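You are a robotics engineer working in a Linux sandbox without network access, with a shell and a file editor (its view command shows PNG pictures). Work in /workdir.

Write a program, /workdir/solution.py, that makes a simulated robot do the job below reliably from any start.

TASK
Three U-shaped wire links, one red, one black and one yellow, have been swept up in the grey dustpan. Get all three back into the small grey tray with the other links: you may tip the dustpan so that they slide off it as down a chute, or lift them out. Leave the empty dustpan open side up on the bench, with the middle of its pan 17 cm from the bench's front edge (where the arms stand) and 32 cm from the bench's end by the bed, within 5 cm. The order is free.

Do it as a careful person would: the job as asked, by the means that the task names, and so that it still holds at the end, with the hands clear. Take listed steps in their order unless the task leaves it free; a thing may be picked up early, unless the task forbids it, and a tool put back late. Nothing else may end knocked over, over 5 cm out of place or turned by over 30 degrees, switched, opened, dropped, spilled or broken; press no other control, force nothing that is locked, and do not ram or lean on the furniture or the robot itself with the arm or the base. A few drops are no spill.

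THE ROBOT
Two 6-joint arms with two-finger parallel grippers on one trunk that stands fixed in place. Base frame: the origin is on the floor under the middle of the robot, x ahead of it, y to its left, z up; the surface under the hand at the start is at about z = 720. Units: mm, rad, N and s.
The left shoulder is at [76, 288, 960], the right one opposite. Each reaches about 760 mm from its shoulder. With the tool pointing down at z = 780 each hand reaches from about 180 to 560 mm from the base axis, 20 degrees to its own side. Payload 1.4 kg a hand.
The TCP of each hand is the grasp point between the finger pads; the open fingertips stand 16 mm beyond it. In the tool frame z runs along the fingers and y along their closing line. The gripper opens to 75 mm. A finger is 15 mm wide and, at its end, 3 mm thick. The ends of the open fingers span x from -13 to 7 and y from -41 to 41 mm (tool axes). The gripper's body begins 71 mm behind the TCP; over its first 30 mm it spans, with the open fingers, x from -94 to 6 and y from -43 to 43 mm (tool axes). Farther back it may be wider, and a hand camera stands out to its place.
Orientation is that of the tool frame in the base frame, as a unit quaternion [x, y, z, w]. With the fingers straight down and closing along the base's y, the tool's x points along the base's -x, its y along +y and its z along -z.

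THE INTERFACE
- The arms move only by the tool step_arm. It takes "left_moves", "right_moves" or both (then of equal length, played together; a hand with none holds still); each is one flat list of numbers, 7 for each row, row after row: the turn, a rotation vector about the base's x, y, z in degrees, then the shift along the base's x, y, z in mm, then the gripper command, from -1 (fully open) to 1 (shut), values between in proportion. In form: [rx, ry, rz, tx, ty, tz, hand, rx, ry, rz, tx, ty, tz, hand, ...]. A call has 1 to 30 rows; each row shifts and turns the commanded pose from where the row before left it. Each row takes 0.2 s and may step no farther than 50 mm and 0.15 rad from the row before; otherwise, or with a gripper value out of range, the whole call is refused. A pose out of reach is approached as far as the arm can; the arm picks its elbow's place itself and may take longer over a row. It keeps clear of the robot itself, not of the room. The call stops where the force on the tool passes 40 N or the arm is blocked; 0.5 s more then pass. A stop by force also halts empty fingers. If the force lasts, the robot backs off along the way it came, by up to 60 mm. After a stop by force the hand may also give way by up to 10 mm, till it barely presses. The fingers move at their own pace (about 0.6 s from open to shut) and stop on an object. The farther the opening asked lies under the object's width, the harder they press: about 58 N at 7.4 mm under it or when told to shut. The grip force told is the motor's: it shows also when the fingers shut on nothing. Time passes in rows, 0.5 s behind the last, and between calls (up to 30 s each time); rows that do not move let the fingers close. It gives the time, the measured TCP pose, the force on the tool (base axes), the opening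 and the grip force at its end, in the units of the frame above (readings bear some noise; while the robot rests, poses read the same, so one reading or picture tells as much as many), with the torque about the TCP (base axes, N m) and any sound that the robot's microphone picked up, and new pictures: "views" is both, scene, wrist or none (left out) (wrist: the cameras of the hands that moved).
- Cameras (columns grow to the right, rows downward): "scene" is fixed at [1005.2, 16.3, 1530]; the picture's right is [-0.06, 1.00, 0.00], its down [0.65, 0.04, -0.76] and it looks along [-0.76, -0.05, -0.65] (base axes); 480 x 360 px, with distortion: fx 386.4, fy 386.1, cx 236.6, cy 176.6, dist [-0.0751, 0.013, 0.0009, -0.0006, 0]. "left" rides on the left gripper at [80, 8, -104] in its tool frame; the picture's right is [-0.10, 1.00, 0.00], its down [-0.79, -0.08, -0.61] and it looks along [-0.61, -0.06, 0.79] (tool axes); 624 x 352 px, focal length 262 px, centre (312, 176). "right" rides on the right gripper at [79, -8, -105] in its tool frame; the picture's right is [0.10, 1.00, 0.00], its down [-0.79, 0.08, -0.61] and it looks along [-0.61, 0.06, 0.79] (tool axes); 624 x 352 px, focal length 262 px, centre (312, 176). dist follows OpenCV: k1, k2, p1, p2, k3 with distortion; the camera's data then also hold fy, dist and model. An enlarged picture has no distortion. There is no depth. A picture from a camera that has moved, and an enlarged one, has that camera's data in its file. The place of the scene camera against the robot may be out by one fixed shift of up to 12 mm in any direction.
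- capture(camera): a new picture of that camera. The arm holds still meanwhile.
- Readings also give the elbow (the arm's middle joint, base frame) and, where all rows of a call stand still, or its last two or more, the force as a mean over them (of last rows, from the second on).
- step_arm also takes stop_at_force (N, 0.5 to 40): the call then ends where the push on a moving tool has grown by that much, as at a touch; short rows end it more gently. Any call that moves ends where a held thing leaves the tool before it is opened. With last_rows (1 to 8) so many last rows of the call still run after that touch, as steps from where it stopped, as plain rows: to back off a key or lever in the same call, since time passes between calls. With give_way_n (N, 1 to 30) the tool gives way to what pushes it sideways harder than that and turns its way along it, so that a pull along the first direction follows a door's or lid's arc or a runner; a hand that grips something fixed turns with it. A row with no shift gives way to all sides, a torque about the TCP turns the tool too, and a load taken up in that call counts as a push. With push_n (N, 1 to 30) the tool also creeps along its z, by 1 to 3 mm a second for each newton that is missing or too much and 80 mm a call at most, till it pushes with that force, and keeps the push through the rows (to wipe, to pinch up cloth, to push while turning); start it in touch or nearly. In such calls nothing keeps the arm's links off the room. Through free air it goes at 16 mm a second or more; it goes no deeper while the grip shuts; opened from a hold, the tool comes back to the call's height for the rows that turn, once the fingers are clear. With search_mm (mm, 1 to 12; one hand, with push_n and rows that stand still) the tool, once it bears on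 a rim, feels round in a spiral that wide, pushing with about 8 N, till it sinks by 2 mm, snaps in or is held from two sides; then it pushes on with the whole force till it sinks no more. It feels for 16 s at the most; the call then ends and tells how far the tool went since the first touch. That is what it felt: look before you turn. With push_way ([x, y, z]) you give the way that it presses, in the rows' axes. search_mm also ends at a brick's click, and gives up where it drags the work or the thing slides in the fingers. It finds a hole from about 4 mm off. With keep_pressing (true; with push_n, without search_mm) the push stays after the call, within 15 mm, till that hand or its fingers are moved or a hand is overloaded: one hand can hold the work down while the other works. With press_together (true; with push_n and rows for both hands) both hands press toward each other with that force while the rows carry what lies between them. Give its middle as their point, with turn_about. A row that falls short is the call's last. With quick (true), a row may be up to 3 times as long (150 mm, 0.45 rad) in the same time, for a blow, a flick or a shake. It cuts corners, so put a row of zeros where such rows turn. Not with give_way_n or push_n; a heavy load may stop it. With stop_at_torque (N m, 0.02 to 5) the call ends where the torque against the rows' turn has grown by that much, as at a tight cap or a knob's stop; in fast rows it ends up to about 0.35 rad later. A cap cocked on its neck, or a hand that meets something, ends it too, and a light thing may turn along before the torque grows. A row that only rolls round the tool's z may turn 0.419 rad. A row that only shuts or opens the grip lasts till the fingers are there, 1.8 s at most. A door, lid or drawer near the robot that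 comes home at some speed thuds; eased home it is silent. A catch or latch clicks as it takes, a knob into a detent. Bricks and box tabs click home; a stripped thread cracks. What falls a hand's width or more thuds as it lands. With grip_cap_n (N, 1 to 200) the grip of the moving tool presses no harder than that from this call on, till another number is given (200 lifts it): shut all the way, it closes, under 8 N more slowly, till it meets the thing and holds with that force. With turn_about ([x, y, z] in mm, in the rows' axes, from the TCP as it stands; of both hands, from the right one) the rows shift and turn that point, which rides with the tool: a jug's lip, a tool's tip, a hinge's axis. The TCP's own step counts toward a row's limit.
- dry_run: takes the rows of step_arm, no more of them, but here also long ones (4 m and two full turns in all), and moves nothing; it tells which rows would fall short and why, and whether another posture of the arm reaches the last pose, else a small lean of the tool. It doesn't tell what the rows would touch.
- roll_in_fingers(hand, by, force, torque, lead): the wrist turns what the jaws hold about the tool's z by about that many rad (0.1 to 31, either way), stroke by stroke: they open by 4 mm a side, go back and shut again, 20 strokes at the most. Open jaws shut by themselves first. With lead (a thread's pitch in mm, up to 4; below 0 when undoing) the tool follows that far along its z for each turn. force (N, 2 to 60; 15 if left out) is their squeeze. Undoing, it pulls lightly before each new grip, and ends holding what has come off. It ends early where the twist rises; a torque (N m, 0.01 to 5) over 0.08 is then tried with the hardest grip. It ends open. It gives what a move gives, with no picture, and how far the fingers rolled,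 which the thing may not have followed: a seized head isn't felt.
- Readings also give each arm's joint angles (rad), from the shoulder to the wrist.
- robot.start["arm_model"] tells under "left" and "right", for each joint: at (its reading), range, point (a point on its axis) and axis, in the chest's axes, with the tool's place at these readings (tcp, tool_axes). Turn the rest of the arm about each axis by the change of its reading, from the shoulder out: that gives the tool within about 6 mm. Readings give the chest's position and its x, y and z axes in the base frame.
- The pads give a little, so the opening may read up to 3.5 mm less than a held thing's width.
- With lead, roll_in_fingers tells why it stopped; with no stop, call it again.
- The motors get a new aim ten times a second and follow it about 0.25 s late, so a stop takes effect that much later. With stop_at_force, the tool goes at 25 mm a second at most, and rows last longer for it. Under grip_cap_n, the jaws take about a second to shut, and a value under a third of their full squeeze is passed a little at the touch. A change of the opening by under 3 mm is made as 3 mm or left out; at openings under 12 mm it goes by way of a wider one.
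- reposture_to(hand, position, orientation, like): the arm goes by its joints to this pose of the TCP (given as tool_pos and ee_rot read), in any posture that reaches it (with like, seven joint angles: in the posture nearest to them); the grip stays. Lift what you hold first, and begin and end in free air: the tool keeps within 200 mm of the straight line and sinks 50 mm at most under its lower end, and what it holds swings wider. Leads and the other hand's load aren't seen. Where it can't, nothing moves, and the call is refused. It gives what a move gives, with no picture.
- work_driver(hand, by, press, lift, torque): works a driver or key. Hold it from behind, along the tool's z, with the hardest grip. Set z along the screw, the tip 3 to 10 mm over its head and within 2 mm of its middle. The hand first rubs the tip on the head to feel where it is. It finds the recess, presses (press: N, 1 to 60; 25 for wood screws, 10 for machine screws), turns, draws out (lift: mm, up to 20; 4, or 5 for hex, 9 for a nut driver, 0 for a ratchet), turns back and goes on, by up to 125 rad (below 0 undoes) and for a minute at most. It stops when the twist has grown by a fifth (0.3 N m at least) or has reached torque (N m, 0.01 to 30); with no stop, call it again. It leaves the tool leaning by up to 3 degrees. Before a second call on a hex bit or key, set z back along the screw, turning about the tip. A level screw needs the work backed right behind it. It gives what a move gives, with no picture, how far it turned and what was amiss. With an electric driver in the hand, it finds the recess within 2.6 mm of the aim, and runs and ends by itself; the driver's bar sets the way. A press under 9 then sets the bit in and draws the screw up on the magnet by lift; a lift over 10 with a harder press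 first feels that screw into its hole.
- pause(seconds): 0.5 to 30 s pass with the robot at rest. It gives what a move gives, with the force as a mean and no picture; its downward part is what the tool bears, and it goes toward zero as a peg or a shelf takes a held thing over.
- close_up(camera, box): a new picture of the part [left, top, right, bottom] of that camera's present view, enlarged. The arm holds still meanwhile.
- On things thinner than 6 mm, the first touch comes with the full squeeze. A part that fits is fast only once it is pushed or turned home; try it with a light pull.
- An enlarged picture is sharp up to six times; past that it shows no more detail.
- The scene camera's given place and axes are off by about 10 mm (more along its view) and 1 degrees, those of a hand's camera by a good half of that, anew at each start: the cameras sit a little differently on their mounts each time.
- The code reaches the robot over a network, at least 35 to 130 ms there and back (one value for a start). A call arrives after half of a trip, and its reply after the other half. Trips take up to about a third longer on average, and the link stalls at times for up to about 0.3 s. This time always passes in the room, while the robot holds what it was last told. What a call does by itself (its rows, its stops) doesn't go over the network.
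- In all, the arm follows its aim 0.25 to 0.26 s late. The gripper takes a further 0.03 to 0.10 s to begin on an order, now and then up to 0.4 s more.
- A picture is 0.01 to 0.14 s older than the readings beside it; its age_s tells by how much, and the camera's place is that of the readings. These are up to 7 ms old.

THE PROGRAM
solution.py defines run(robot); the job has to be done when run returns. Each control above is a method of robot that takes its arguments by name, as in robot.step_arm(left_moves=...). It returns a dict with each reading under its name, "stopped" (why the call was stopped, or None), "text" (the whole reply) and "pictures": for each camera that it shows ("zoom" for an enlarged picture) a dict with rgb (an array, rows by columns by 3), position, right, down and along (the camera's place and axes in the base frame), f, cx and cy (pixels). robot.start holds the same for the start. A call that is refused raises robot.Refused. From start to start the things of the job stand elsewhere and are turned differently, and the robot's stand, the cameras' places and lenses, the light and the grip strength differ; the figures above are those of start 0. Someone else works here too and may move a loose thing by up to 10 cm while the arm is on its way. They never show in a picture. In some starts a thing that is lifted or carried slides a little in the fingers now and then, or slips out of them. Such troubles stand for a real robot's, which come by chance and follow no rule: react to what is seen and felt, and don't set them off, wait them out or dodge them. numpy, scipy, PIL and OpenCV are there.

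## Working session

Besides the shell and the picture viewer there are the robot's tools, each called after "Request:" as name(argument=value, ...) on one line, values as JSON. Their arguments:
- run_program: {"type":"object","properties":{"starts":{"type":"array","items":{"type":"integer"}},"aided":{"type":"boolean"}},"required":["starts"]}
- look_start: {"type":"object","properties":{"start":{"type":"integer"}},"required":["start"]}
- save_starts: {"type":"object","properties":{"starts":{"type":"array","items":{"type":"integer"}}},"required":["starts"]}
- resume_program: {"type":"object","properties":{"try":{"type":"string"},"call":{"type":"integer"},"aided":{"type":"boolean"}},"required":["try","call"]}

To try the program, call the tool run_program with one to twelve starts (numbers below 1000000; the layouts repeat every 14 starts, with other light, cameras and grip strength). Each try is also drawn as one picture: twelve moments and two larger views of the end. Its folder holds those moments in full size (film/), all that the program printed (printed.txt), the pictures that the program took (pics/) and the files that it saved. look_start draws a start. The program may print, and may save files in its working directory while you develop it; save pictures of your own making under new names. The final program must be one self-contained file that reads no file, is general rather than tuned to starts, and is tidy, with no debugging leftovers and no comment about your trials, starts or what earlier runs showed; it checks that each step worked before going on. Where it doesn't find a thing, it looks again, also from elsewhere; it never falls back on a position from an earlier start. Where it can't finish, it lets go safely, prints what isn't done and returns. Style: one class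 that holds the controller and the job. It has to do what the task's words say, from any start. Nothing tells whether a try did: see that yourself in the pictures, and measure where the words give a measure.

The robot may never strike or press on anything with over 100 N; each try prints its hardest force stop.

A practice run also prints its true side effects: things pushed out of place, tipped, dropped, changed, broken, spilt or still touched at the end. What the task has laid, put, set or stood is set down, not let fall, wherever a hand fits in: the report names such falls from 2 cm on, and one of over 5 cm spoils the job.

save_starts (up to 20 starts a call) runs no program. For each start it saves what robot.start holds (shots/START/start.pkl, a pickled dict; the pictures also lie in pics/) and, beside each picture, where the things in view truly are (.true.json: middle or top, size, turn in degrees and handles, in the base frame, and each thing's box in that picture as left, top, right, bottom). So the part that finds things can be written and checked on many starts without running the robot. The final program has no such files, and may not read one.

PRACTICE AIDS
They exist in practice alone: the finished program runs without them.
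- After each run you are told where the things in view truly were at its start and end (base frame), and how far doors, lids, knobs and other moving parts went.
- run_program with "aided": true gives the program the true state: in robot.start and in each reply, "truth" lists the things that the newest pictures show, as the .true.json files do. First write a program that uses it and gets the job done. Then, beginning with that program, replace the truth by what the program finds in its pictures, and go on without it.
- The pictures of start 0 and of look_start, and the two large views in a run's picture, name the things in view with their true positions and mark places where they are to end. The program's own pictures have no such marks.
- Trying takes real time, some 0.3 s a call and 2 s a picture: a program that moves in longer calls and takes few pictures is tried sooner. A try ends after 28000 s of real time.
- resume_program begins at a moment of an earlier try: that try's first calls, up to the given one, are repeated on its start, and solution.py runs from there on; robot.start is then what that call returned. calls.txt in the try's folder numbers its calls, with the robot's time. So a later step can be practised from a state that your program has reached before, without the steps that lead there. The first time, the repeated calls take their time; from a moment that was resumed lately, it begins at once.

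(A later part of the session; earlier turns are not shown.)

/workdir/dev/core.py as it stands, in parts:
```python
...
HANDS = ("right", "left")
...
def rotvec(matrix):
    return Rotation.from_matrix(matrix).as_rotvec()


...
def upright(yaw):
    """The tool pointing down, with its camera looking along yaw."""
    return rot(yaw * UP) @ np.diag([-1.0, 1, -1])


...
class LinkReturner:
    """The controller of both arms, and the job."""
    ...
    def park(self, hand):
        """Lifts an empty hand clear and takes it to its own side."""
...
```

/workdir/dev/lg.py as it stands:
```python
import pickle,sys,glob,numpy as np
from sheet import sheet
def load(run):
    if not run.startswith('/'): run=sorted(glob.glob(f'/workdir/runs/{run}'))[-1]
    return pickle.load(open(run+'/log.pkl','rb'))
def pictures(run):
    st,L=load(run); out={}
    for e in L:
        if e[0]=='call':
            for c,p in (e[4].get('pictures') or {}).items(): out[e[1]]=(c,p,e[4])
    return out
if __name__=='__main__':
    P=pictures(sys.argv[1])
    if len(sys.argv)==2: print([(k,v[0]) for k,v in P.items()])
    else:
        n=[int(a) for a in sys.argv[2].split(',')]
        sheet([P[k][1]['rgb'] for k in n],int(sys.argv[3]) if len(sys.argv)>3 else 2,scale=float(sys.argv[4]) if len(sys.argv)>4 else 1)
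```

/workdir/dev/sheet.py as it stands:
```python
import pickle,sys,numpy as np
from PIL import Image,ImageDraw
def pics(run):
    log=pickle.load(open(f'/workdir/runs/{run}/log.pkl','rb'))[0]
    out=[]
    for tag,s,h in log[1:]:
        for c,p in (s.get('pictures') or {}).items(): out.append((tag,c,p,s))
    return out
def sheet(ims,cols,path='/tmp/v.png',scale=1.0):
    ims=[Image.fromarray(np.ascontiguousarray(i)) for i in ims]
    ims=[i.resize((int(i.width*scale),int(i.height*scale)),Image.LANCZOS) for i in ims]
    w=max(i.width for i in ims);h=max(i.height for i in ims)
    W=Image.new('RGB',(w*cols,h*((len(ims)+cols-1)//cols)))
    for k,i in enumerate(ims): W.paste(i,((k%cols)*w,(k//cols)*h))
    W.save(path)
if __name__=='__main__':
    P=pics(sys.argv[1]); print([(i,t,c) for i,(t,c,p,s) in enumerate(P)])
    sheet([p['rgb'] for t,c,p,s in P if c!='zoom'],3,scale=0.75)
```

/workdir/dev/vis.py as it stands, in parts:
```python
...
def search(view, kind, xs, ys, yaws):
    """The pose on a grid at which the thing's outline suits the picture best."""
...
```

View /workdir/runs/007_start4/film.png

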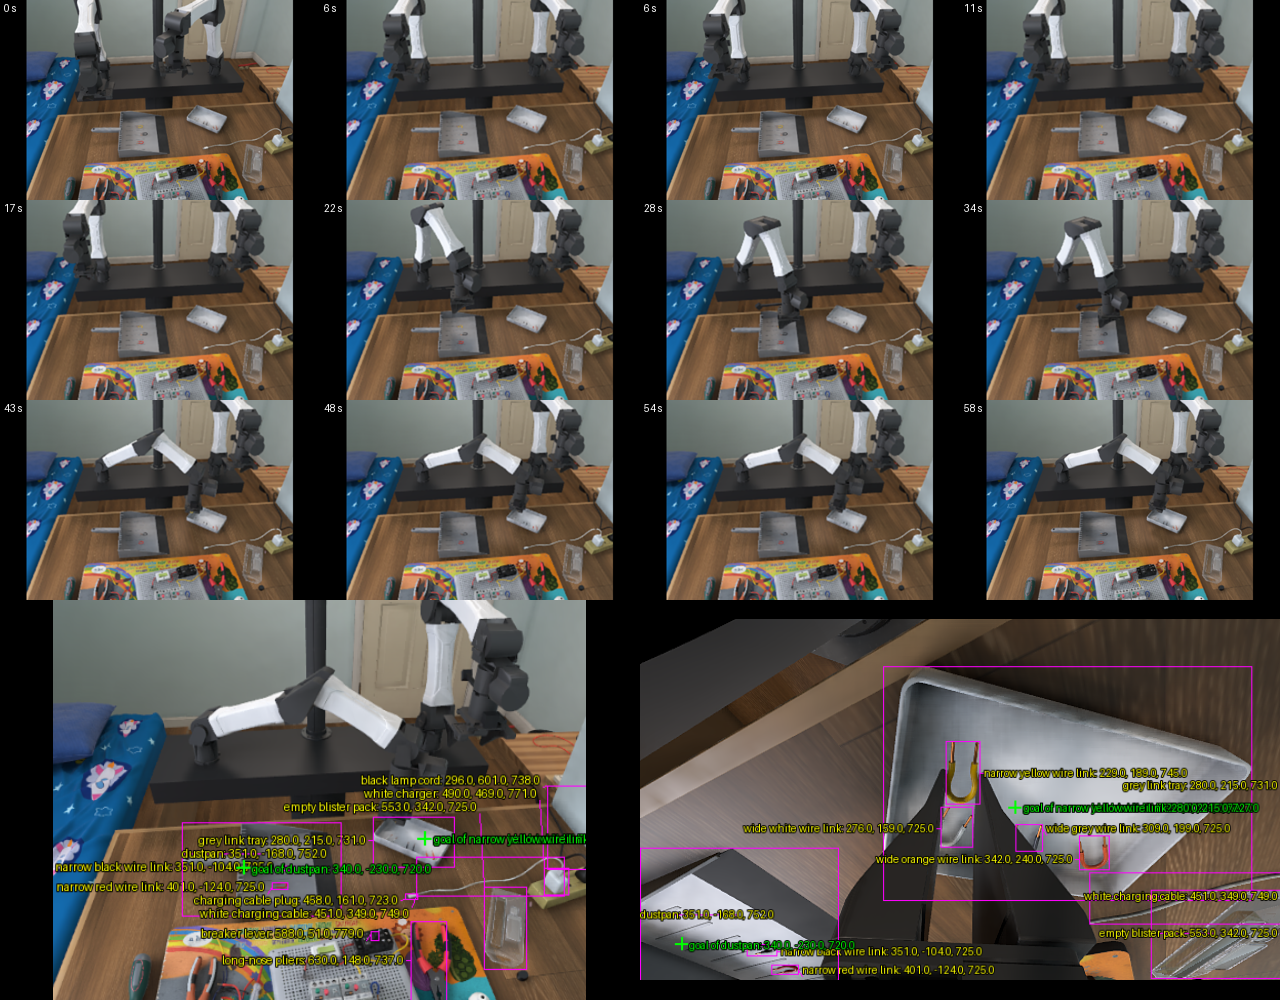

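```bash
cd /workdir/dev; python - <<'EOF'
from lg import *
np.set_printoptions(suppress=True,linewidth=200,precision=1)
for run,ns in (('007_start6',(20,21,22,23)),('007_start3',(46,48,49)),('007_start4',(23,24,25))):
    st,L=load(run)
    for e in L:
        if e[0]=='call' and e[1] in ns:
            h='left' if 'left_moves' in e[3] else 'right'
            rows=np.array(e[3][h+'_moves']).reshape(-1,7)
            print(run,e[1],rows.sum(0)[:6],len(rows),e[4][h+'_tool_pos'],e[4][h+'_ee_rot'],e[4][h+'_joint angles'])
            if e[1]==ns[1]: print(e[4]['text'][:600])
EOF
grep -n "Setback\|> p\|!!" ../runs/007_start5/out.txt | head -30; sed -n '/> put(right, red, pan)/,+24p' ../runs/007_start5/out.txt | head -40 | cut -c1-220
```

```text
007_start6 20 [-1.  -0.  -0.4 10.9  0.2 -2.9] 3 [252.5, 142.6, 770.1] [0.007, 1.0, -0.013, -0.013] [0.567, 0.407, 0.0, 2.279, 0.464, 1.534, 0.553]
007_start6 21 [  0.5   0.9   0.   -7.6   4.7 -31.6] 6 [249.5, 145.4, 752.4] [0.007, 1.0, -0.012, -0.016] [0.564, 0.461, 0.0, 2.302, 0.393, 1.532, 0.55]
time: 43.5
left_tool_pos: [249.5, 145.4, 752.4]
left_ee_rot: [0.007, 1.0, -0.012, -0.016]
left_contact_force: [1.1, -0.9, 1.9]
left_wrist_torque: [0.11, 0.03, -0.02]
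left_finger_gap: 15.3
left_grasp_force: 11.0
left_joint angles: [0.564, 0.461, 0.0, 2.302, 0.393, 1.532, 0.55]
left_elbow: [176.0, 227.0, 1197.0]
left hand out of reach, approached as far as the arm can: row 4 (row 4: the arm would meet the robot's body; short by 4.0 mm and 0.0 rad)
right_tool_pos: [226.5, -320.0, 975.6]
right_ee_rot: [0.003, 1.0, -0.001, -0.001]
right_contact_force: [1.3, -0.2, 0.0]
right_wrist_torque: [-0.03, -0
007_start6 22 [  0.5   0.7  -0.   -4.5   2.9 -16.9] 4 [249.6, 145.8, 752.4] [0.007, 1.0, -0.012, -0.017] [0.562, 0.461, 0.0, 2.302, 0.394, 1.532, 0.55]
007_start6 23 [  0.5   0.7  -0.   -4.5   2.8 -16.9] 4 [249.6, 145.9, 752.3] [0.007, 1.0, -0.012, -0.017] [0.562, 0.461, 0.0, 2.302, 0.394, 1.532, 0.55]
007_start3 46 [ -0.8  -0.9   0.3 -41.2   3.8   1.8] 5 [213.8, 210.8, 753.7] [-0.116, 0.993, -0.003, 0.003] [0.38, 0.262, 0.0, 2.616, 0.257, 1.569, 0.613]
007_start3 48 [ 0.4  1.1 -0.3 40.6 -4.4 -2.6] 5 [234.0, 208.2, 752.8] [-0.113, 0.994, -0.002, 0.0] [0.36, 0.321, 0.0, 2.527, 0.291, 1.567, 0.586]
time: 95.5
left_tool_pos: [234.0, 208.2, 752.8]
left_ee_rot: [-0.113, 0.994, -0.002, 0.0]
left_contact_force: [-2.8, -0.5, 1.2]
left_wrist_torque: [0.08, -0.06, 0.04]
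left_finger_gap: 15.2
left_grasp_force: 14.6
left_joint angles: [0.36, 0.321, 0.0, 2.527, 0.291, 1.567, 0.586]
left_elbow: [157.1, 264.2, 1211.0]
left hand out of reach, approached as far as the arm can: row 3 (row 3: the arm would meet the robot's body; short by 5.0 mm and 0.0 rad)
right_tool_pos: [226.8, -321.2, 975.9]
right_ee_rot: [0.002, 1.0, -0.001, 0.0]
right_contact_force: [0.0, 0.3, 1.2]
right_wrist_torque: [-0.05, 0.04,
007_start3 49 [  0.3   0.8   0.   -5.1   1.9 -18.1] 4 [234.1, 208.1, 752.8] [-0.113, 0.994, -0.002, 0.0] [0.36, 0.321, 0.0, 2.527, 0.29, 1.567, 0.586]
007_start4 23 [-0.2  0.   1.   0.8  0.4  1.8] 3 [229.2, 196.6, 771.8] [0.249, 0.968, 0.004, 0.016] [1.169, 1.208, 0.0, 0.764, 1.155, 1.602, 1.67]
007_start4 24 [ -0.3   0.1  -0.   -0.5  -2.4 -31.6] 6 [228.8, 195.3, 765.2] [0.248, 0.969, 0.004, 0.018] [1.169, 1.208, 0.0, 0.792, 1.129, 1.604, 1.67]
time: 48.3
left_tool_pos: [228.4, 321.7, 976.0]
left_ee_rot: [0.002, 1.0, 0.004, 0.003]
left_contact_force: [1.6, -0.4, 0.8]
left_wrist_torque: [0.05, 0.02, 0.04]
left_finger_gap: 75.0
left_grasp_force: 0.0
left_joint angles: [-0.094, -0.23, 0.0, 2.044, 1.323, 1.578, -0.098]
left_elbow: [19.9, 296.1, 1217.0]
right_tool_pos: [228.8, 195.3, 765.2]
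right_ee_rot: [0.248, 0.969, 0.004, 0.018]
right_contact_force: [0.1, 1.3, 1.5]
right_wrist_torque: [0.01, 0.08, -0.07]
right_finger_gap: 15.1
right_grasp_force: 14.8
right_joint angles: [1.169, 1.208, 0.0, 0.792, 1.129, 1.604, 1.67]
right_elbow: [164.
007_start4 25 [ -0.8   0.3  -0.   -1.6  -3.7 -31. ] 5 [228.8, 195.3, 765.1] [0.248, 0.969, 0.004, 0.018] [1.169, 1.208, 0.0, 0.792, 1.129, 1.604, 1.67]
18:> pick(left, yellow) #5
34:> put(left, yellow, tray) #16
61:> pick(left, black) #28
76:> put(left, black, tray) #37
103:> pick(right, red) #50
123:> put(right, red, pan) #66
150:> pick(left, red) #78
165:> put(left, red, pan) #87
195:> pick(left, red) #102
208:> put(left, red, pan) #109
238:> pick(right, red) #123
252:> put(right, red, pan) #130
279:> pick(left, red) #142
292:> put(left, red, pan) #149
326:> pick(left, red) #168
339:> put(left, red, pan) #175
369:> pick(right, red) #190
382:> put(right, red, pan) #197
418:> pick(left, red) #215
431:> put(left, red, pan) #222
461:> pick(left, red) #236
474:> put(left, red, pan) #243
502:> pick(left, red) #256
515:> put(left, red, pan) #263
544:> pick(left, red) #276
558:> put(left, red, pan) #283
591:> pick(left, red) #298
606:> put(left, red, pan) #305
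630:Setback: the pan isn't where it was seen.
> put(right, red, pan) #66
 move(right, [409.5 -85.4 737.5]) -> None err [0.5 0.2 0.7] F [ 4.7  4.1 -3.3] gap 15.2 t 133.4 #67
 move(right, [361.7 -40.4 737.5], 1.05) -> None err [-1.3  1.5  1.1] F [-2.9 -4.7  1.3] gap 15.2 t 136.2 #68
  fit pan {pose: [358.6 -71.0 1.554], change: [-0.018 0.003 -2.990], share: 0.95, merit: 86.98, spread: [1.099 0.673 0.006 0.006 0.008 0.440]}
 locate(right, pan) -> (<view>, True) shift [11.6 -30.4 2.795] twist [-3.3  1.6  2.4] #69
 move(right, [361.7 -40.4 735.8], 1.05, 15.00) -> None err [-1.2 -1.2 -2.5] F [ 3.7  4.5 -1.7] gap 15.2 t 138.3 #70
 move(right, [361.7 -40.4 725.0], 1.05) -> None err [-2.3 -2.5  3.9] F [-0.9  0.4  4.2] gap 15.2 t 139.7 #71
 grip(right, 25.00) -> None gap 25.2 force 0.1 #72
put(right, red, pan) -> None #72
move(right, [359.4 -42.7 770.0]) -> None err [ 0.2 -0.4 -0.1] F [ 0.2  0.8 -2. ] gap 25.2 t 142.5 #73
move(right, [350.4 -50.4 815.0]) -> None err [-0.8 -0.3 -0.6] F [ 3.6  3.4 -1.7] gap 25.2 t 143.9 #74
move(right, [230.0 -320.0 960.0], 0.00) -> None err [ 0.1 -0.2  1.3] F [-0.8  1.  -1.7] gap 25.2 t 147.9 #75
> survey() #75
 fit pan {pose: [364.3 -72.0 1.563], change: [0.000 -0.000 1.333], share: 1.00, merit: 241.97, spread: [4.788 1.237 0.007 0.000 0.000 3.778]}
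 fit pan {pose: [354.3 -73.8 1.567], change: [0.000 0.000 7.4], share: 1.00, merit: 241.12, spread: [1.779 0.452 0.002 0.000 0.000 1.436]}
 fit tray {pose: [362.0 209.4 1.450], change: [0.000 -0.000 -2.731], share: 1.00, merit: 99.88, spread: [7.7 1.188 0.025 0.000 0.000 5.975]}
 fit tray {pose: [364.8 209.8 1.456], change: [0.000 -0.000 -5.863], share: 0.70, merit: 39.46, spread: [2.257 0.208 0.005 0.000 0.000 1.870]}
 find_link(<view>, yellow, [363.5 -71.4 723.5], 165, fn) -> ([348.5 -56.4 0.982], 0.13) #78
 find_link(<view>, yellow, [357.4 209.9 723.5], 100, fn) -> ([372.4 169.9 1.841], 0.94) #78
 find_link(<view>, black, [363.5 -71.4 723.5], 165, fn) -> ([358.5 -139.4 4.642], 0.15) #78
 find_link(<view>, black, [357.4 209.9 723.5], 100, fn) -> ([378.4 237.9 4.170], 0.76) #78
 find_link(<view>, red, [363.5 -71.4 723.5], 165, fn) -> ([354.5 -46.4 1.009], 0.78) #78
 find_link(<view>, red, [357.4 209.9 723.5], 100, fn) -> ([305.4 165.9 -0.110], 0.14) #78
survey() -> None {pan: [363.5 -71.4 1.567], tray: [357.4 209.9 1.456]} {yellow: [372.4 169.9 1.841], black: [378.4 237.9 4.170], red: [354.5 -46.4 1.009]} corner [176.0 -521.5 0.000] contents 963 #78 cpu 3.1
> choose_transfer(red) #78
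> put(right, red, pan) #130
 move(right, [353.7 -47.4 737.5]) -> None err [ 0.4  0.1 -0.4] F [-0.1  0.7 -3.8] gap 15.2 t 247.8 #131
 move(right, [344.9 -41.8 737.5], 1.05) -> None err [-0.3 -1.  -1.2] F [ 3.6  2.4 -2. ] gap 15.2 t 250.8 #132
  fit pan {pose: [358.3 -67.1 1.568], change: [0.001 0.005 -0.495], share: 0.98, merit: 90.90, spread: [0.865 0.845 0.006 0.005 0.007 0.624]}
 locate(right, pan) -> (<view>, True) shift [10.9 -31.1 2.019] twist [-3.4  1.7  2.4] #133
 move(right, [344.9 -41.8 735.9], 1.05, 15.00) -> None err [-1.2  0.  -0.9] F [ 2.7  2.1 -2.6] gap 15.2 t 252.9 #134
 move(right, [344.9 -41.8 725.0], 1.05) -> None err [-0.7 -0.4  3.4] F [-1.6 -2.8  2.9] gap 15.2 t 254.3 #135
 grip(right, 25.00) -> None gap 25.2 force 0.1 #136
put(right, red, pan) -> None #136
move(right, [344.7 -42.7 770.0]) -> None err [1.  0.7 0.2] F [-0.6 -0.9 -1.9] gap 25.2 t 256.9 #137
move(right, [336.1 -50.4 815.0]) -> None err [-0.4 -1.3 -0.3] F [ 3.   3.1 -1.6] gap 25.2 t 258.2 #138
move(right, [230.0 -320.0 960.0], 0.00) -> None err [1.1 1.5 1.8] F [-1.9 -0.8 -2.8] gap 25.2 t 262.4 #139
> survey() #139
 fit pan {pose: [364.5 -71.9 1.563], change: [0.000 0.000 1.678], share: 1.00, merit: 241.95, spread: [4.746 1.230 0.007 0.000 0.000 3.754]}
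 fit pan {pose: [356.0 -73.5 1.565], change: [0.000 0.000 7.3], share: 0.95, merit: 219.15, spread: [1.948 0.462 0.002 0.000 0.000 1.450]}
```

```bash
cd /workdir; cat > dev/x_dry.py <<'EOF'


def run(robot):
    import sys, pickle
    sys.stdout=open('out.txt','w',buffering=1)
    j=LinkReturner(robot)
    for h in HANDS: j.park(h)
    out=[]
    for h,ys in (('left',(-100,0,75,150,225,300,400)),('right',(-300,-100,100,200))):
        for y in ys:
            for yaw in (-90,-60,-30,0,30,60,90):
                for z in (738,770,850):
                    if z!=738 and (h=='right' or y not in (0,150,300)): continue
                    poses=[(np.array([x,y,z],float),upright(np.radians(yaw))) for x in range(330,129,-10)]
                    rows=[];last=j.aim[h]
                    for tcp,turn in poses:
                        rows+=[*map(float,np.degrees(rotvec(turn@last[1].T))),*map(float,tcp-last[0]),0.0]; last=tcp,turn
                    try:
                        r=robot.dry_run(**{h+'_moves':rows}); t=r['text']
                    except robot.Refused as e: t='REF '+str(e)
                    print(h,y,yaw,z,t.replace('\n',' | '))
EOF
cat dev/core.py dev/x_dry.py > solution.py
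```

```text
(no output)
```

Request:
run_program(starts=[0], aided=true)

```text
start 0: the program ran to its end; ended at 16 s after 121 calls; force stops 0; side effects: none; picture: runs/008_start0/film.png
truly, at the start (base frame, mm): narrow red wire link middle [400.0, -124.0, 725.0], turned -90.0 degrees; grey link tray middle [298.0, 233.0, 731.0], turned -137.0 degrees; narrow black wire link middle [350.0, -104.0, 725.0], turned -90.0 degrees; narrow yellow wire link middle [300.0, -124.0, 725.0], turned -90.0 degrees; dustpan middle [350.0, -168.0, 752.0], turned 90.0 degrees; bench front top [300.0, 0.0, 720.0], turned -90.0 degrees; charging cable plug middle [458.0, 161.0, 723.0], turned -78.0 degrees; 8 cm straight yellow wire middle [570.0, -235.0, 732.0]; wide grey wire link middle [271.0, 252.0, 725.0], turned -35.0 degrees; breaker lever middle [588.0, 51.0, 779.0], turned to -22.0 degrees (shut -22.0, open 22.0); wide white wire link middle [309.0, 288.0, 725.0], turned -58.0 degrees; 8 cm gently bent dark blue wire middle [614.0, -231.0, 731.0]; large cross-head screwdriver middle [671.0, -384.0, 733.0], turned 2.0 degrees; green rocker switch middle [600.0, -41.0, 765.0], turned to -8.0 degrees (shut -8.0, open 8.0); yellow feed lead middle [626.0, 63.0, 780.0]; combination pliers middle [662.0, -280.0, 737.0], turned -7.0 degrees
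truly, at the end (base frame, mm): narrow red wire link middle [400.0, -124.0, 725.0], turned -90.0 degrees; grey link tray middle [298.0, 233.0, 731.0], turned -137.0 degrees; narrow black wire link middle [350.0, -104.0, 725.0], turned -90.0 degrees; narrow yellow wire link middle [300.0, -124.0, 725.0], turned -90.0 degrees; dustpan middle [350.0, -168.0, 752.0], turned 90.0 degrees; bench front top [300.0, 0.0, 720.0], turned -90.0 degrees; wide grey wire link middle [271.0, 252.0, 725.0], turned -35.0 degrees; wide white wire link middle [309.0, 288.0, 725.0], turned -58.0 degrees; white charging cable middle [451.0, 349.0, 749.0]; white charger middle [490.0, 469.0, 771.0], turned -77.0 degrees; black lamp cord middle [296.0, 601.0, 738.0]; charging cable plug middle [458.0, 161.0, 723.0], turned -78.0 degrees; pink plastic scrap middle [508.0, 418.0, 722.0], turned -30.0 degrees; power strip middle [478.0, 522.0, 735.0], turned -77.0 degrees; right bench drawer middle [393.0, -229.0, 618.0], slid to 0.0 (shut 0.0, open 340.0); empty blister pack middle [553.0, 342.0, 725.0], turned -28.0 degrees
truly, parts that move: breaker lever turns from -22 (shut) to 22 (open) degrees: -22 at the start, -22 to -22 on the way, -22 at the end; green rocker switch turns from -8 (shut) to 8 (open) degrees: -8 at the start, -8 to -8 on the way, -8 at the end; long-nose pliers handle turns from 0 (shut) to 32 (open) degrees: 4 at the start, 4 to 4 on the way, 4 at the end; right bench drawer slides from 0 (shut) to 340 (open) mm: 0 at the start, 0 to 0 on the way, 0 at the end
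```

```bash
cd /workdir; sed -n '30,36p' runs/008_start0/out.txt | cut -c1-900; wc runs/008_start0/out.txt
```

```text
left 75 -60 738 left hand would fall short: row 13, 14, 15, 16, 17, 18, 19, 20, 21 (row 13: the arm would meet the robot's body; short by 12.0 mm and 0.0 rad; no clear posture reaches the last pose from here)
left 75 -30 738 left hand would fall short: row 10, 11, 12, 13, 14, 15, 16, 17, 18, 19, 20, 21 (row 10: the arm would meet the robot's body; short by 8.0 mm and 0.0 rad; no clear posture reaches the last pose from here)
left 75 0 738 left hand would fall short: row 8, 9, 10, 11, 12, 13, 14, 15, 16, 17, 18, 19, 20, 21 (row 8: the arm would meet the robot's body; short by 4.0 mm and 0.0 rad; no clear posture reaches the last pose from here)
left 75 30 738 left hand would fall short: row 9, 10, 11, 12, 13, 14, 15, 16, 17, 18, 19, 20, 21 (row 9: the arm would meet the robot's body; short by 6.0 mm and 0.0 rad; no clear posture reaches the last pose from here)
left 75 60 738 left hand would fall short: row 12, 13, 14, 15, 16, 17, 18, 19, 20, 21 (row 12: the arm would meet the robot's body; short by 9.0 mm and 0.0 rad; no clear posture reaches the last pose from here)
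left 75 90 738 left hand would fall short: row 1, 2, 3, 4, 5, 6, 7, 8, 9, 10, 11, 12, 13, 14, 15, 16, 17, 18, 19, 20, 21 (row 1: joint 6 at its end (1 is at the shoulder); short by 17.0 mm and 0.07 rad; no clear posture reaches the last pose from here)
left 150 -90 738 left hand would fall short: row 12, 13, 14, 15, 16, 17, 18, 19, 20, 21 (row 12: the arm would meet the robot's body; short by 7.0 mm and 0.0 rad; no clear posture reaches the last pose from here)
  119  5557 25913 runs/008_start0/out.txt
```

```bash
cd /workdir; python - <<'EOF'
import re
from collections import defaultdict
T=defaultdict(list)
for l in open('runs/008_start0/out.txt'):
    h,y,yaw,z=l.split()[:4]
    m=re.search(r'fall short: row ([\d, ]+)\(row \d+: ([^;]*); short by ([\d.]+)',l)
    if not m: T[h,z,y].append(f'{yaw}:ok'); continue
    rows=[int(a) for a in m[1].replace(',',' ').split()]
    x=330-10*(rows[0]-1)
    k='B' if 'body' in m[2] else 'J' if 'joint' in m[2] else 'A' if 'other' in m[2] else 'R' if 'reach' in m[2] or 'far' in m[2] else m[2][:10]
    T[h,z,y].append(f'{yaw}:{k}{x+float(m[3]):.0f}'+('' if rows==list(range(rows[0],22)) else '*'))
for k in sorted(T,key=lambda k:(k[0],int(k[1]),int(k[2]))): print(k,*[f'{a:11s}' for a in T[k]])
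EOF
sed -n '1,3p' runs/008_start0/out.txt | cut -c1-300
```

```text
('left', '738', '-100') -90:B227    -60:B221    -30:B249    0:B263      30:B255     60:J262     90:J431    
('left', '738', '0') -90:B227    -60:B222    -30:B249    0:B262      30:B255     60:B229     90:J382    
('left', '738', '75') -90:B227    -60:B222    -30:B248    0:B264      30:B256     60:B229     90:J347    
('left', '738', '150') -90:B227    -60:B221    -30:B249    0:B264      30:B256     60:B229     90:J258    
('left', '738', '225') -90:B227    -60:B221    -30:B250    0:B264      30:B257     60:B229     90:B227    
('left', '738', '300') -90:B227    -60:B221    -30:B250    0:B264      30:B257     60:B229     90:B227    
('left', '738', '400') -90:B227    -60:B221    -30:B228    0:B264      30:B257     60:B229     90:B227    
('left', '770', '0') -90:B227    -60:B222    -30:B201    0:B170      30:B200     60:B221     90:J379    
('left', '770', '150') -90:B227    -60:B221    -30:B201    0:B171      30:B199     60:B220     90:J258    
('left', '770', '300') -90:B227    -60:B221    -30:B200    0:B204      30:B199     60:B220     90:B227    
('left', '850', '0') -90:B208    -60:B205    -30:B191    0:B170      30:B191     60:B205     90:J374    
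('left', '850', '150') -90:B208    -60:B205    -30:B192    0:B171      30:B192     60:B205     90:J258    
('left', '850', '300') -90:B208    -60:B205    -30:B191    0:B227      30:B205     60:B205     90:B209    
('right', '738', '-300') -90:B227    -60:B229    -30:B257    0:B264      30:B250     60:B221     90:B227    
('right', '738', '-100') -90:J336    -60:B229    -30:B256    0:B264      30:B250     60:B221     90:B227    
('right', '738', '100') -90:J429    -60:J261    -30:B255    0:B263      30:B249     60:B222     90:B227    
('right', '738', '200') -90:J479    -60:J343    -30:the arm ca372* 0:the arm ca397 30:the arm ca414 60:the arm ca422 90:the arm ca420
left -100 -90 738 left hand would fall short: row 12, 13, 14, 15, 16, 17, 18, 19, 20, 21 (row 12: the arm would meet the robot's body; short by 7.0 mm and 0.0 rad; no clear posture reaches the last pose from here)
left -100 -60 738 left hand would fall short: row 13, 14, 15, 16, 17, 18, 19, 20, 21 (row 13: the arm would meet the robot's body; short by 11.0 mm and 0.0 rad; no clear posture reaches the last pose from here)
left -100 -30 738 left hand would fall short: row 10, 11, 12, 13, 14, 15, 16, 17, 18, 19, 20, 21 (row 10: the arm would meet the robot's body; short by 9.0 mm and 0.0 rad; no clear posture reaches the last pose from here)
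```

```bash
cd /workdir; grep -v "^ fit\|find_link.*fn) -> (.*, 0\.[0-3]" runs/007_start2/out.txt | cut -c1-200 | sed -n '8,135p'
```

```text
> choose_transfer(yellow) #5
choose_transfer(yellow) -> (left, tray) #5
left hand: yellow link to the tray
> pick(left, yellow) #5
  grip(left, 75.00) -> None gap 75.0 force 0.1 #6
  grip(left, 22.00) -> None gap 23.7 force 0.1 #8
 calibrate(left) -> None [4.675 -0.467 -2.551] #9
 move(left, [281.9 -100.6 828.5], 4.71) -> None err [-1.9 -1.1  0.2] F [-5.4 12.4 -0.8] gap 35.7 t 20.6 #10
  fit pan {pose: [340.2 -77.3 1.536], change: [0.070 -0.006 2.799], share: 1.00, merit: 84.65, spread: [2.332 1.766 0.010 0.011 0.016 1.853]}
 locate(left, pan) -> (<view>, True) shift [-3.031 -10.0 2.799] twist [ 4.  -0.3  2.6] #11
 find_link(<view>, yellow, [281.9 -103.6 723.5], 130, fn) -> ([285.9 -102.6 1.574], 0.93) #11
 move(left, [285.9 -99.6 753.5], 4.72) -> None err [-0.3  2.7 -4.5] F [-2.4  3.2  1.8] gap 35.7 t 24.1 #12
  fit pan {pose: [338.2 -84.7 1.583], change: [0.004 0.006 -0.987], share: 0.93, merit: 34.67, spread: [1.428 1.204 0.011 0.016 0.015 1.744]}
 locate(left, pan) -> (<view>, True) shift [-5.316 -9.9 1.812] twist [4.2 0.1 2.6] #13
 find_link(<view>, yellow, [285.9 -102.6 723.5], 60, fn) -> ([285.9 -102.6 1.588], 0.93) #13
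 move(left, [285.9 -99.6 732.5], 4.73, 15.00) -> None err [-0.7  1.5 -0.1] F [-2.4  2.   2.2] gap 35.7 t 26.6 #14
 move(left, [285.9 -99.6 718.5], 4.73) -> None err [-0.6 -0.3  9.1] F [-3.4  6.4  4.8] gap 35.7 t 28.2 #15
 grip(left, 0.00, 16.00) -> None gap 15.1 force 14.3 #16
pick(left, yellow) -> None #16
> put(left, yellow, tray) #16
 move(left, [285.6 -101.6 756.0]) -> None err [ 1.2 -0.3 -1.4] F [ 1.  -0.9 -1.4] gap 15.1 t 32.8 #17
 move(left, [259.9 174.2 756.0], 0.52) -> None err [ 0.2 -0.7  1. ] F [ 3.  -0.5 -1.8] gap 15.1 t 39.2 #18
  fit tray {pose: [268.6 238.5 2.111], change: [-0.038 0.048 -1.232], share: 1.00, merit: 71.31, spread: [0.626 0.651 0.008 0.013 0.010 1.559]}
 locate(left, tray) -> (<view>, True) shift [-18.1 -20.6 0.580] twist [2.1 2.9 1.9] #19
 move(left, [259.9 174.2 755.9], 0.52, 15.00) -> None err [-1.6  0.6  0.9] F [-0.5 -2.2  0.3] gap 15.1 t 41.6 #20
   !! 21 stopped in row 4 (left hand): the held thing left the tool; the commanded pose is now the measured one []
Setback: the left hand stopped short: stopped in row 4 (left hand): the held thing left the tool; the commanded pose is now the measured one.
grip(left, 25.00) -> None gap 25.1 force 0.0 #22
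move(left, [257.7 175.0 770.0]) -> None err [0.4 0.1 0.8] F [ 0.3  0.  -2.5] gap 25.1 t 45.8 #23
move(left, [251.7 178.7 815.0]) -> None err [0.1 0.3 0.2] F [ 0.5 -1.1 -2.9] gap 25.1 t 47.4 #24
move(left, [230.0 320.0 960.0], 0.00) -> None err [-1.1 -0.3  1.5] F [ 1.1 -2.2  0. ] gap 25.1 t 51.5 #25
> survey() #25
 find_link(<view>, yellow, [256.4 227.7 723.5], 100, fn) -> ([256.4 172.7 3.644], 0.98) #28
 find_link(<view>, black, [336.2 -84.9 723.5], 165, fn) -> ([334.2 -81.9 1.580], 0.91) #28
 find_link(<view>, red, [336.2 -84.9 723.5], 165, fn) -> ([385.2 -101.9 1.579], 0.89) #28
survey() -> None {pan: [336.2 -84.9 1.582], tray: [256.4 227.7 2.101]} {yellow: [256.4 172.7 3.644], black: [334.2 -81.9 1.580], red: [385.2 -101.9 1.579]} corner [154.8 -537.5 0.007] contents 493 #28
> choose_transfer(black) #28
choose_transfer(black) -> (left, tray) #28
left hand: black link to the tray
> pick(left, black) #28
 move(left, [334.2 -78.9 828.5], 4.72) -> None err [-0.5  0.3  0.6] F [-4.8  7.5  0.2] gap 36.0 t 60.2 #29
  fit pan {pose: [323.0 -95.4 1.572], change: [0.036 -0.032 2.069], share: 1.00, merit: 151.87, spread: [1.630 0.703 0.004 0.007 0.011 0.508]}
 locate(left, pan) -> (<view>, True) shift [-5.143 -9.9 2.649] twist [4.2 1.1 2.6] #30
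 find_link(<view>, black, [334.2 -81.9 723.5], 130, fn) -> ([336.2 -81.9 1.589], 0.87) #30
 move(left, [336.1 -78.9 753.5], 4.73) -> None err [-1.   0.8 -1.1] F [-0.7  1.9  0.8] gap 36.0 t 63.4 #31
  fit pan {pose: [335.6 -86.1 1.582], change: [0.002 -0.004 0.537], share: 1.00, merit: 109.87, spread: [1.511 0.182 0.004 0.004 0.014 0.211]}
 locate(left, pan) -> (<view>, True) shift [-4.576 -8.7 3.186] twist [4.3 0.8 2.6] #32
 find_link(<view>, black, [336.2 -81.9 723.5], 60, fn) -> ([336.2 -81.9 1.595], 0.86) #32
 move(left, [336.1 -78.9 732.5], 4.74, 15.00) -> None err [ 2.4 -0.6  0.2] F [-3.2  3.4  1.2] gap 36.0 t 65.9 #33
 move(left, [336.1 -78.9 718.5], 4.74) -> None err [ 1.9 -2.8 10.3] F [ 2.9 -3.4  7.2] gap 36.0 t 67.5 #34
 grip(left, 0.00, 16.00) -> None gap 15.1 force 14.2 #35
pick(left, black) -> None #35
> put(left, black, tray) #35
 move(left, [334.3 -80.5 756.0]) -> None err [-0.5  1.5 -3.5] F [-0.9  0.5 -2.1] gap 15.1 t 71.9 #36
 move(left, [240.8 218.6 756.0], 5.24) -> None err [-1.7  0.9  0.4] F [-0.4 -1.9 -0.7] gap 15.1 t 77.2 #37
  fit tray {pose: [269.1 237.6 2.106], change: [-0.007 0.024 -1.931], share: 1.00, merit: 53.63, spread: [1.619 2.393 0.009 0.018 0.018 1.493]}
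 locate(left, tray) -> (<view>, True) shift [-17.4 -18.3 1.254] twist [3.9 2.2 2.2] #38
 move(left, [240.8 218.6 754.5], 5.24, 15.00) -> None err [ 1.3 -1.7 -0.4] F [-2.6 -0.3  1. ] gap 15.1 t 79.5 #39
 move(left, [240.8 218.6 725.0], 5.24) -> None err [-3.1  1.4 -0.3] F [ 0.  -0.3  3.7] gap 15.1 t 81.4 #40
 grip(left, 25.00) -> None gap 25.2 force 0.1 #41
put(left, black, tray) -> None #41
move(left, [236.9 220.5 770.0]) -> None err [ 1.1 -0.   1.1] F [ 0.  -1.2 -2. ] gap 25.2 t 84.5 #42
move(left, [231.6 222.8 815.0]) -> None err [0.6 0.1 1.2] F [ 0.4 -1.1 -2.1] gap 25.2 t 86.3 #43
move(left, [230.0 320.0 960.0], 0.00) -> None err [-1.5  1.  -1.5] F [-3.4 -0.1 -2.7] gap 25.2 t 90.1 #44
> survey() #44
 find_link(<view>, yellow, [260.0 230.7 723.5], 100, fn) -> ([259.0 174.7 3.645], 0.96) #47
 find_link(<view>, black, [260.0 230.7 723.5], 100, fn) -> ([240.0 222.7 2.112], 0.91) #47
 find_link(<view>, red, [336.4 -84.8 723.5], 165, fn) -> ([385.4 -101.8 1.585], 0.90) #47
survey() -> None {pan: [336.4 -84.8 1.582], tray: [260.0 230.7 2.101]} {yellow: [259.0 174.7 3.645], black: [240.0 222.7 2.112], red: [385.4 -101.8 1.585]} corner [154.8 -537.5 0.007] contents 687 #47
> choose_transfer(red) #47
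choose_transfer(red) -> (right, pan) #47
right hand: red link to the pan
> pick(right, red) #47
  grip(right, 75.00) -> None gap 75.0 force 0.0 #48
  grip(right, 22.00) -> None gap 22.9 force 0.0 #50
 calibrate(right) -> None [-5.324 3.822 2.494] #51
 move(right, [385.4 -98.8 828.5], 1.58) -> None err [-1.2 -0.8 -0. ] F [-5.2 -4.3 -0.3] gap 36.0 t 105.2 #52
  fit pan {pose: [331.9 -76.9 1.555], change: [0.008 -0.039 5.824], share: 1.00, merit: 121.39, spread: [1.192 1.847 0.006 0.008 0.008 1.075]}
 locate(right, pan) -> (<view>, True) shift [-12.3 -24.8 5.824] twist [ 0.5 -2.3  1.5] #53
 find_link(<view>, red, [385.4 -101.8 723.5], 130, fn) -> ([386.4 -100.8 1.576], 0.96) #53
 move(right, [386.4 -97.8 753.5], 1.58) -> None err [-0.2 -0.1  0. ] F [-0.3 -0.7 -0.2] gap 36.0 t 108.4 #54
  fit pan {pose: [336.2 -81.4 1.581], change: [0.001 -0.003 0.286], share: 0.99, merit: 90.95, spread: [0.799 1.224 0.007 0.006 0.006 0.966]}
 locate(right, pan) -> (<view>, True) shift [-12.1 -28.2 6.110] twist [ 0.5 -2.4  1.6] #55
 find_link(<view>, red, [386.4 -100.8 723.5], 60, fn) -> ([386.4 -100.8 1.577], 0.97) #55
 move(right, [386.4 -97.8 732.5], 1.58, 15.00) -> None err [ 1.7 -1.   0. ] F [-3.1 -2.7  1.4] gap 36.0 t 110.9 #56
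 move(right, [386.4 -97.8 718.5], 1.58) -> None err [ 1.5 -0.5 10.5] F [4.8 4.  5.8] gap 36.1 t 112.6 #57
 grip(right, 0.00, 16.00) -> None gap 15.1 force 15.1 #58
pick(right, red) -> None #58
> put(right, red, pan) #58
 move(right, [387.8 -98.8 737.5]) -> None err [-1.7 -0.5 -3.2] F [ 0.3 -0.2 -2.6] gap 15.1 t 116.7 #59
 move(right, [346.0 -44.7 737.5], 0.52) -> None err [-5.2 -3.5 -3.7] F [-1.1 -1.7  1.3] gap 15.1 t 121.0 #60
  fit pan {pose: [338.9 -85.4 1.580], change: [-0.023 -0.008 -3.021], share: 0.95, merit: 58.33, spread: [5.452 0.899 0.014 0.015 0.021 1.944]}
 locate(right, pan) -> (<view>, False) shift [-12.1 -28.2 6.110] twist [ 0.5 -2.4  1.6] #61
 move(right, [336.4 -84.8 737.5], 0.52) -> None err [-1.1 -0.2 -0.9] F [ 3.3  2.7 -2. ] gap 15.1 t 123.8 #62
  fit pan {pose: [339.1 -86.1 1.579], change: [-0.016 -0.012 -2.706], share: 1.00, merit: 64.52, spread: [2.521 0.917 0.022 0.008 0.024 0.562]}
 locate(right, pan) -> (<view>, True) shift [-14.8 -26.9 3.404] twist [-0.4 -3.1  1.7] #63
 move(right, [316.2 -65.0 737.5], 1.05) -> None err [-0.2 -0.8 -1.1] F [ 3.6  3.1 -2.6] gap 15.1 t 127.4 #64
  fit pan {pose: [333.8 -83.3 1.583], change: [0.006 0.006 0.377], share: 0.98, merit: 83.88, spread: [0.955 0.984 0.006 0.006 0.007 0.705]}
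 locate(right, pan) -> (<view>, True) shift [-12.2 -28.4 3.780] twist [-0.1 -2.7  1.6] #65
 move(right, [316.2 -65.0 736.7], 1.05, 15.00) -> None err [-0.5  0.6  0.2] F [ 2.7 -0.1 -1.5] gap 15.1 t 129.6 #66
 move(right, [316.2 -65.0 725.0], 1.05) -> None err [0.6 0.3 3.2] F [ 0.  -0.6  3.7] gap 15.1 t 131.1 #67
 grip(right, 25.00) -> None gap 25.1 force 0.2 #68
put(right, red, pan) -> None #68
move(right, [316.0 -64.6 770.0]) -> None err [ 1.   0.3 -0.2] F [ 0.2  0.4 -1.5] gap 25.2 t 133.9 #69
move(right, [308.3 -71.6 815.0]) -> None err [-1.5 -1.1 -0.7] F [ 2.4  1.7 -1.9] gap 25.2 t 135.4 #70
move(right, [230.0 -320.0 960.0], 0.00) -> None err [1.2 1.3 2.8] F [ 0.2  0.8 -1.4] gap 25.2 t 139.0 #71
> survey() #71
 find_link(<view>, yellow, [260.0 230.7 723.5], 100, fn) -> ([259.0 174.7 3.644], 0.96) #74
 find_link(<view>, black, [260.0 230.7 723.5], 100, fn) -> ([240.0 222.7 2.111], 0.91) #74
 find_link(<view>, red, [336.7 -84.9 723.5], 165, fn) -> ([309.7 -66.9 1.012], 0.78) #74
survey() -> None {pan: [336.7 -84.9 1.582], tray: [260.0 230.7 2.101]} {yellow: [259.0 174.7 3.644], black: [240.0 222.7 2.111], red: [309.7 -66.9 1.012]} corner [154.8 -537.5 0.007] contents 686 #74 
> choose_transfer(red) #74
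choose_transfer(red) -> (left, tray) #74
left hand: red link to the tray
> pick(left, red) #74
 move(left, [311.3 -64.4 828.5], 4.15) -> None err [ 0.2 -0.6  0.1] F [-2.1  4.   0.9] gap 36.1 t 149.2 #75
  fit pan {pose: [324.5 -95.0 1.573], change: [0.004 -0.039 0.891], share: 1.00, merit: 152.31, spread: [1.145 0.880 0.004 0.008 0.008 0.610]}
 locate(left, pan) -> (<view>, True) shift [-5.492 -8.3 2.145] twist [ 4.1 -0.   2.8] #76
 find_link(<view>, red, [309.7 -66.9 723.5], 130, fn) -> ([311.7 -66.9 1.044], 0.91) #76
 move(left, [313.2 -64.3 753.5], 4.19) -> None err [-0.4 -0.  -1. ] F [0.8 0.7 1.2] gap 36.1 t 152.2 #77
  fit pan {pose: [335.0 -85.2 1.583], change: [0.001 -0.002 0.355], share: 1.00, merit: 83.95, spread: [1.614 0.318 0.004 0.008 0.010 0.738]}
 locate(left, pan) -> (<view>, True) shift [-3.708 -8.0 2.500] twist [ 4.1 -0.2  2.7] #78
 find_link(<view>, red, [311.7 -66.9 723.5], 60, fn) -> ([311.7 -66.9 1.045], 0.97) #78
 move(left, [313.2 -64.3 732.5], 4.19, 15.00) -> None err [-0.5  0.7 -0.8] F [0.3 0.  1.8] gap 36.1 t 154.7 #79
 move(left, [313.2 -64.3 718.5], 4.19) -> None err [-1.2  1.4  9.7] F [-2.3  3.3  6.6] gap 36.1 t 156.4 #80
 grip(left, 0.00, 16.00) -> None gap 15.1 force 14.1 #81
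pick(left, red) -> None #81
> put(left, red, tray) #81
```

```bash
cd /workdir; sed -n '606,632p' runs/007_start5/out.txt | cut -c1-200; cd dev; python lg.py 007_start2; python lg.py 007_start5 | tail -c 300
```

```text
> put(left, red, pan) #305
 move(left, [300.3 -79.7 737.5]) -> None err [ 2.2  0.4 -1.4] F [ 0.  -0.4 -2.8] gap 15.2 t 561.9 #306
 move(left, [296.5 -73.6 737.5], 0.00) -> None err [ 1.2 -1.5  1.3] F [-4.7  7.4  2.9] gap 15.2 t 563.6 #307
  fit pan {pose: [342.5 -75.6 1.563], change: [-0.001 0.001 -0.153], share: 0.78, merit: 66.98, spread: [60.0 0.647 0.005 0.006 0.008 0.286]}
  fit pan {pose: [342.5 -75.6 1.563], change: [-0.001 0.001 -0.164], share: 0.78, merit: 66.99, spread: [60.0 0.656 0.005 0.006 0.008 0.286]}
 locate(left, pan) -> (<view>, False) shift [7.7 -2.778 0.750] twist [ 0.6  2.1 -0.7] #308
 move(left, [366.5 -73.6 737.5], 0.00) -> None err [ 1.  -0.5  1.9] F [-8.1  7.1  1.3] gap 15.2 t 567.3 #309
  fit pan {pose: [363.2 -73.0 1.573], change: [-0.002 -0.005 0.049], share: 0.98, merit: 92.94, spread: [0.884 0.434 0.004 0.005 0.006 0.397]}
 locate(left, pan) -> (<view>, True) shift [11.0 -3.359 0.800] twist [ 0.6  1.8 -0.8] #310
 move(left, [346.5 -43.6 737.5], 0.26) -> None err [-1.6  1.1 -1.3] F [ 2.5 -4.4 -1.7] gap 15.2 t 570.5 #311
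  fit pan {pose: [325.9 -73.5 1.569], change: [-0.006 0.005 -0.808], share: 0.99, merit: 66.72, spread: [3.044 0.463 0.007 0.008 0.012 0.549]}
 locate(left, pan) -> (<view>, True) shift [11.0 -3.359 -0.008] twist [ 0.2  2.1 -0.8] #312
 move(left, [346.0 -43.6 737.5], 0.26) -> None err [-1.6  0.  -0.2] F [ 0.1  1.3 -3. ] gap 15.2 t 572.8 #313
  fit pan {pose: [344.0 -74.7 1.563], change: [-0.001 0.001 -0.065], share: 1.00, merit: 67.98, spread: [60.0 0.636 0.005 0.006 0.007 0.440]}
 locate(left, pan) -> (<view>, False) shift [11.0 -3.359 -0.008] twist [ 0.2  2.1 -0.8] #314
 move(left, [325.9 -73.5 737.5], 0.26) -> None err [-0.1 -0.5  0.6] F [-3.1  4.4  1.5] gap 15.2 t 575.1 #315
  fit pan {pose: [362.8 -75.4 1.561], change: [0.002 0.000 0.555], share: 0.94, merit: 84.87, spread: [0.396 0.538 0.004 0.006 0.005 0.206]}
 locate(left, pan) -> (<view>, True) shift [11.0 -3.359 0.547] twist [ 0.3  2.1 -0.8] #316
 move(left, [332.9 -55.1 737.5], 0.26) -> None err [-0.   0.3 -1.9] F [ 3.2 -5.2 -2.2] gap 15.2 t 577.5 #317
  fit pan {pose: [344.1 -73.9 1.567], change: [-0.000 0.001 -0.633], share: 0.99, merit: 69.80, spread: [60.0 0.532 0.006 0.006 0.008 0.519]}
 locate(left, pan) -> (<view>, False) shift [11.0 -3.359 0.547] twist [ 0.3  2.1 -0.8] #318
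 move(left, [362.8 -75.4 737.5], 0.26) -> None err [ 1.8 -1.1  0.8] F [-3.1  3.2  0. ] gap 15.2 t 580.2 #319
  fit pan {pose: [368.3 -73.4 1.566], change: [-0.001 0.001 0.329], share: 1.00, merit: 91.93, spread: [1.456 0.460 0.003 0.005 0.004 0.211]}
 locate(left, pan) -> (<view>, True) shift [5.432 -5.353 0.876] twist [ 0.2  2.2 -1.1] #320
Setback: the pan isn't where it was seen.
Not done: the red link isn't in the tray; the dustpan isn't in its place.
[(3, 'scene'), (4, 'zoom'), (5, 'zoom'), (7, 'left'), (9, 'left'), (11, 'left'), (13, 'left'), (19, 'left'), (26, 'scene'), (27, 'zoom'), (28, 'zoom'), (30, 'left'), (32, 'left'), (38, 'left'), (45, 'scene'), (46, 'zoom'), (47, 'zoom'), (49, 'right'), (51, 'right'), (53, 'right'), (55, 'right'), (61, 'right'), (63, 'right'), (65, 'right'), (72, 'scene'), (73, 'zoom'), (74, 'zoom'), (76, 'left'), (78, 'left'), (88, 'scene'), (89, 'zoom'), (90, 'zoom'), (92, 'left'), (94, 'left'), (104, 'scene'), (105, 'zoom'), (106, 'zoom'), (108, 'right'), (110, 'right'), (120, 'scene'), (121, 'zoom'), (122, 'zoom')]
66, 'left'), (274, 'scene'), (275, 'zoom'), (276, 'zoom'), (278, 'left'), (280, 'left'), (286, 'left'), (288, 'left'), (296, 'scene'), (297, 'zoom'), (298, 'zoom'), (300, 'left'), (302, 'left'), (308, 'left'), (310, 'left'), (312, 'left'), (314, 'left'), (316, 'left'), (318, 'left'), (320, 'left')]
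```

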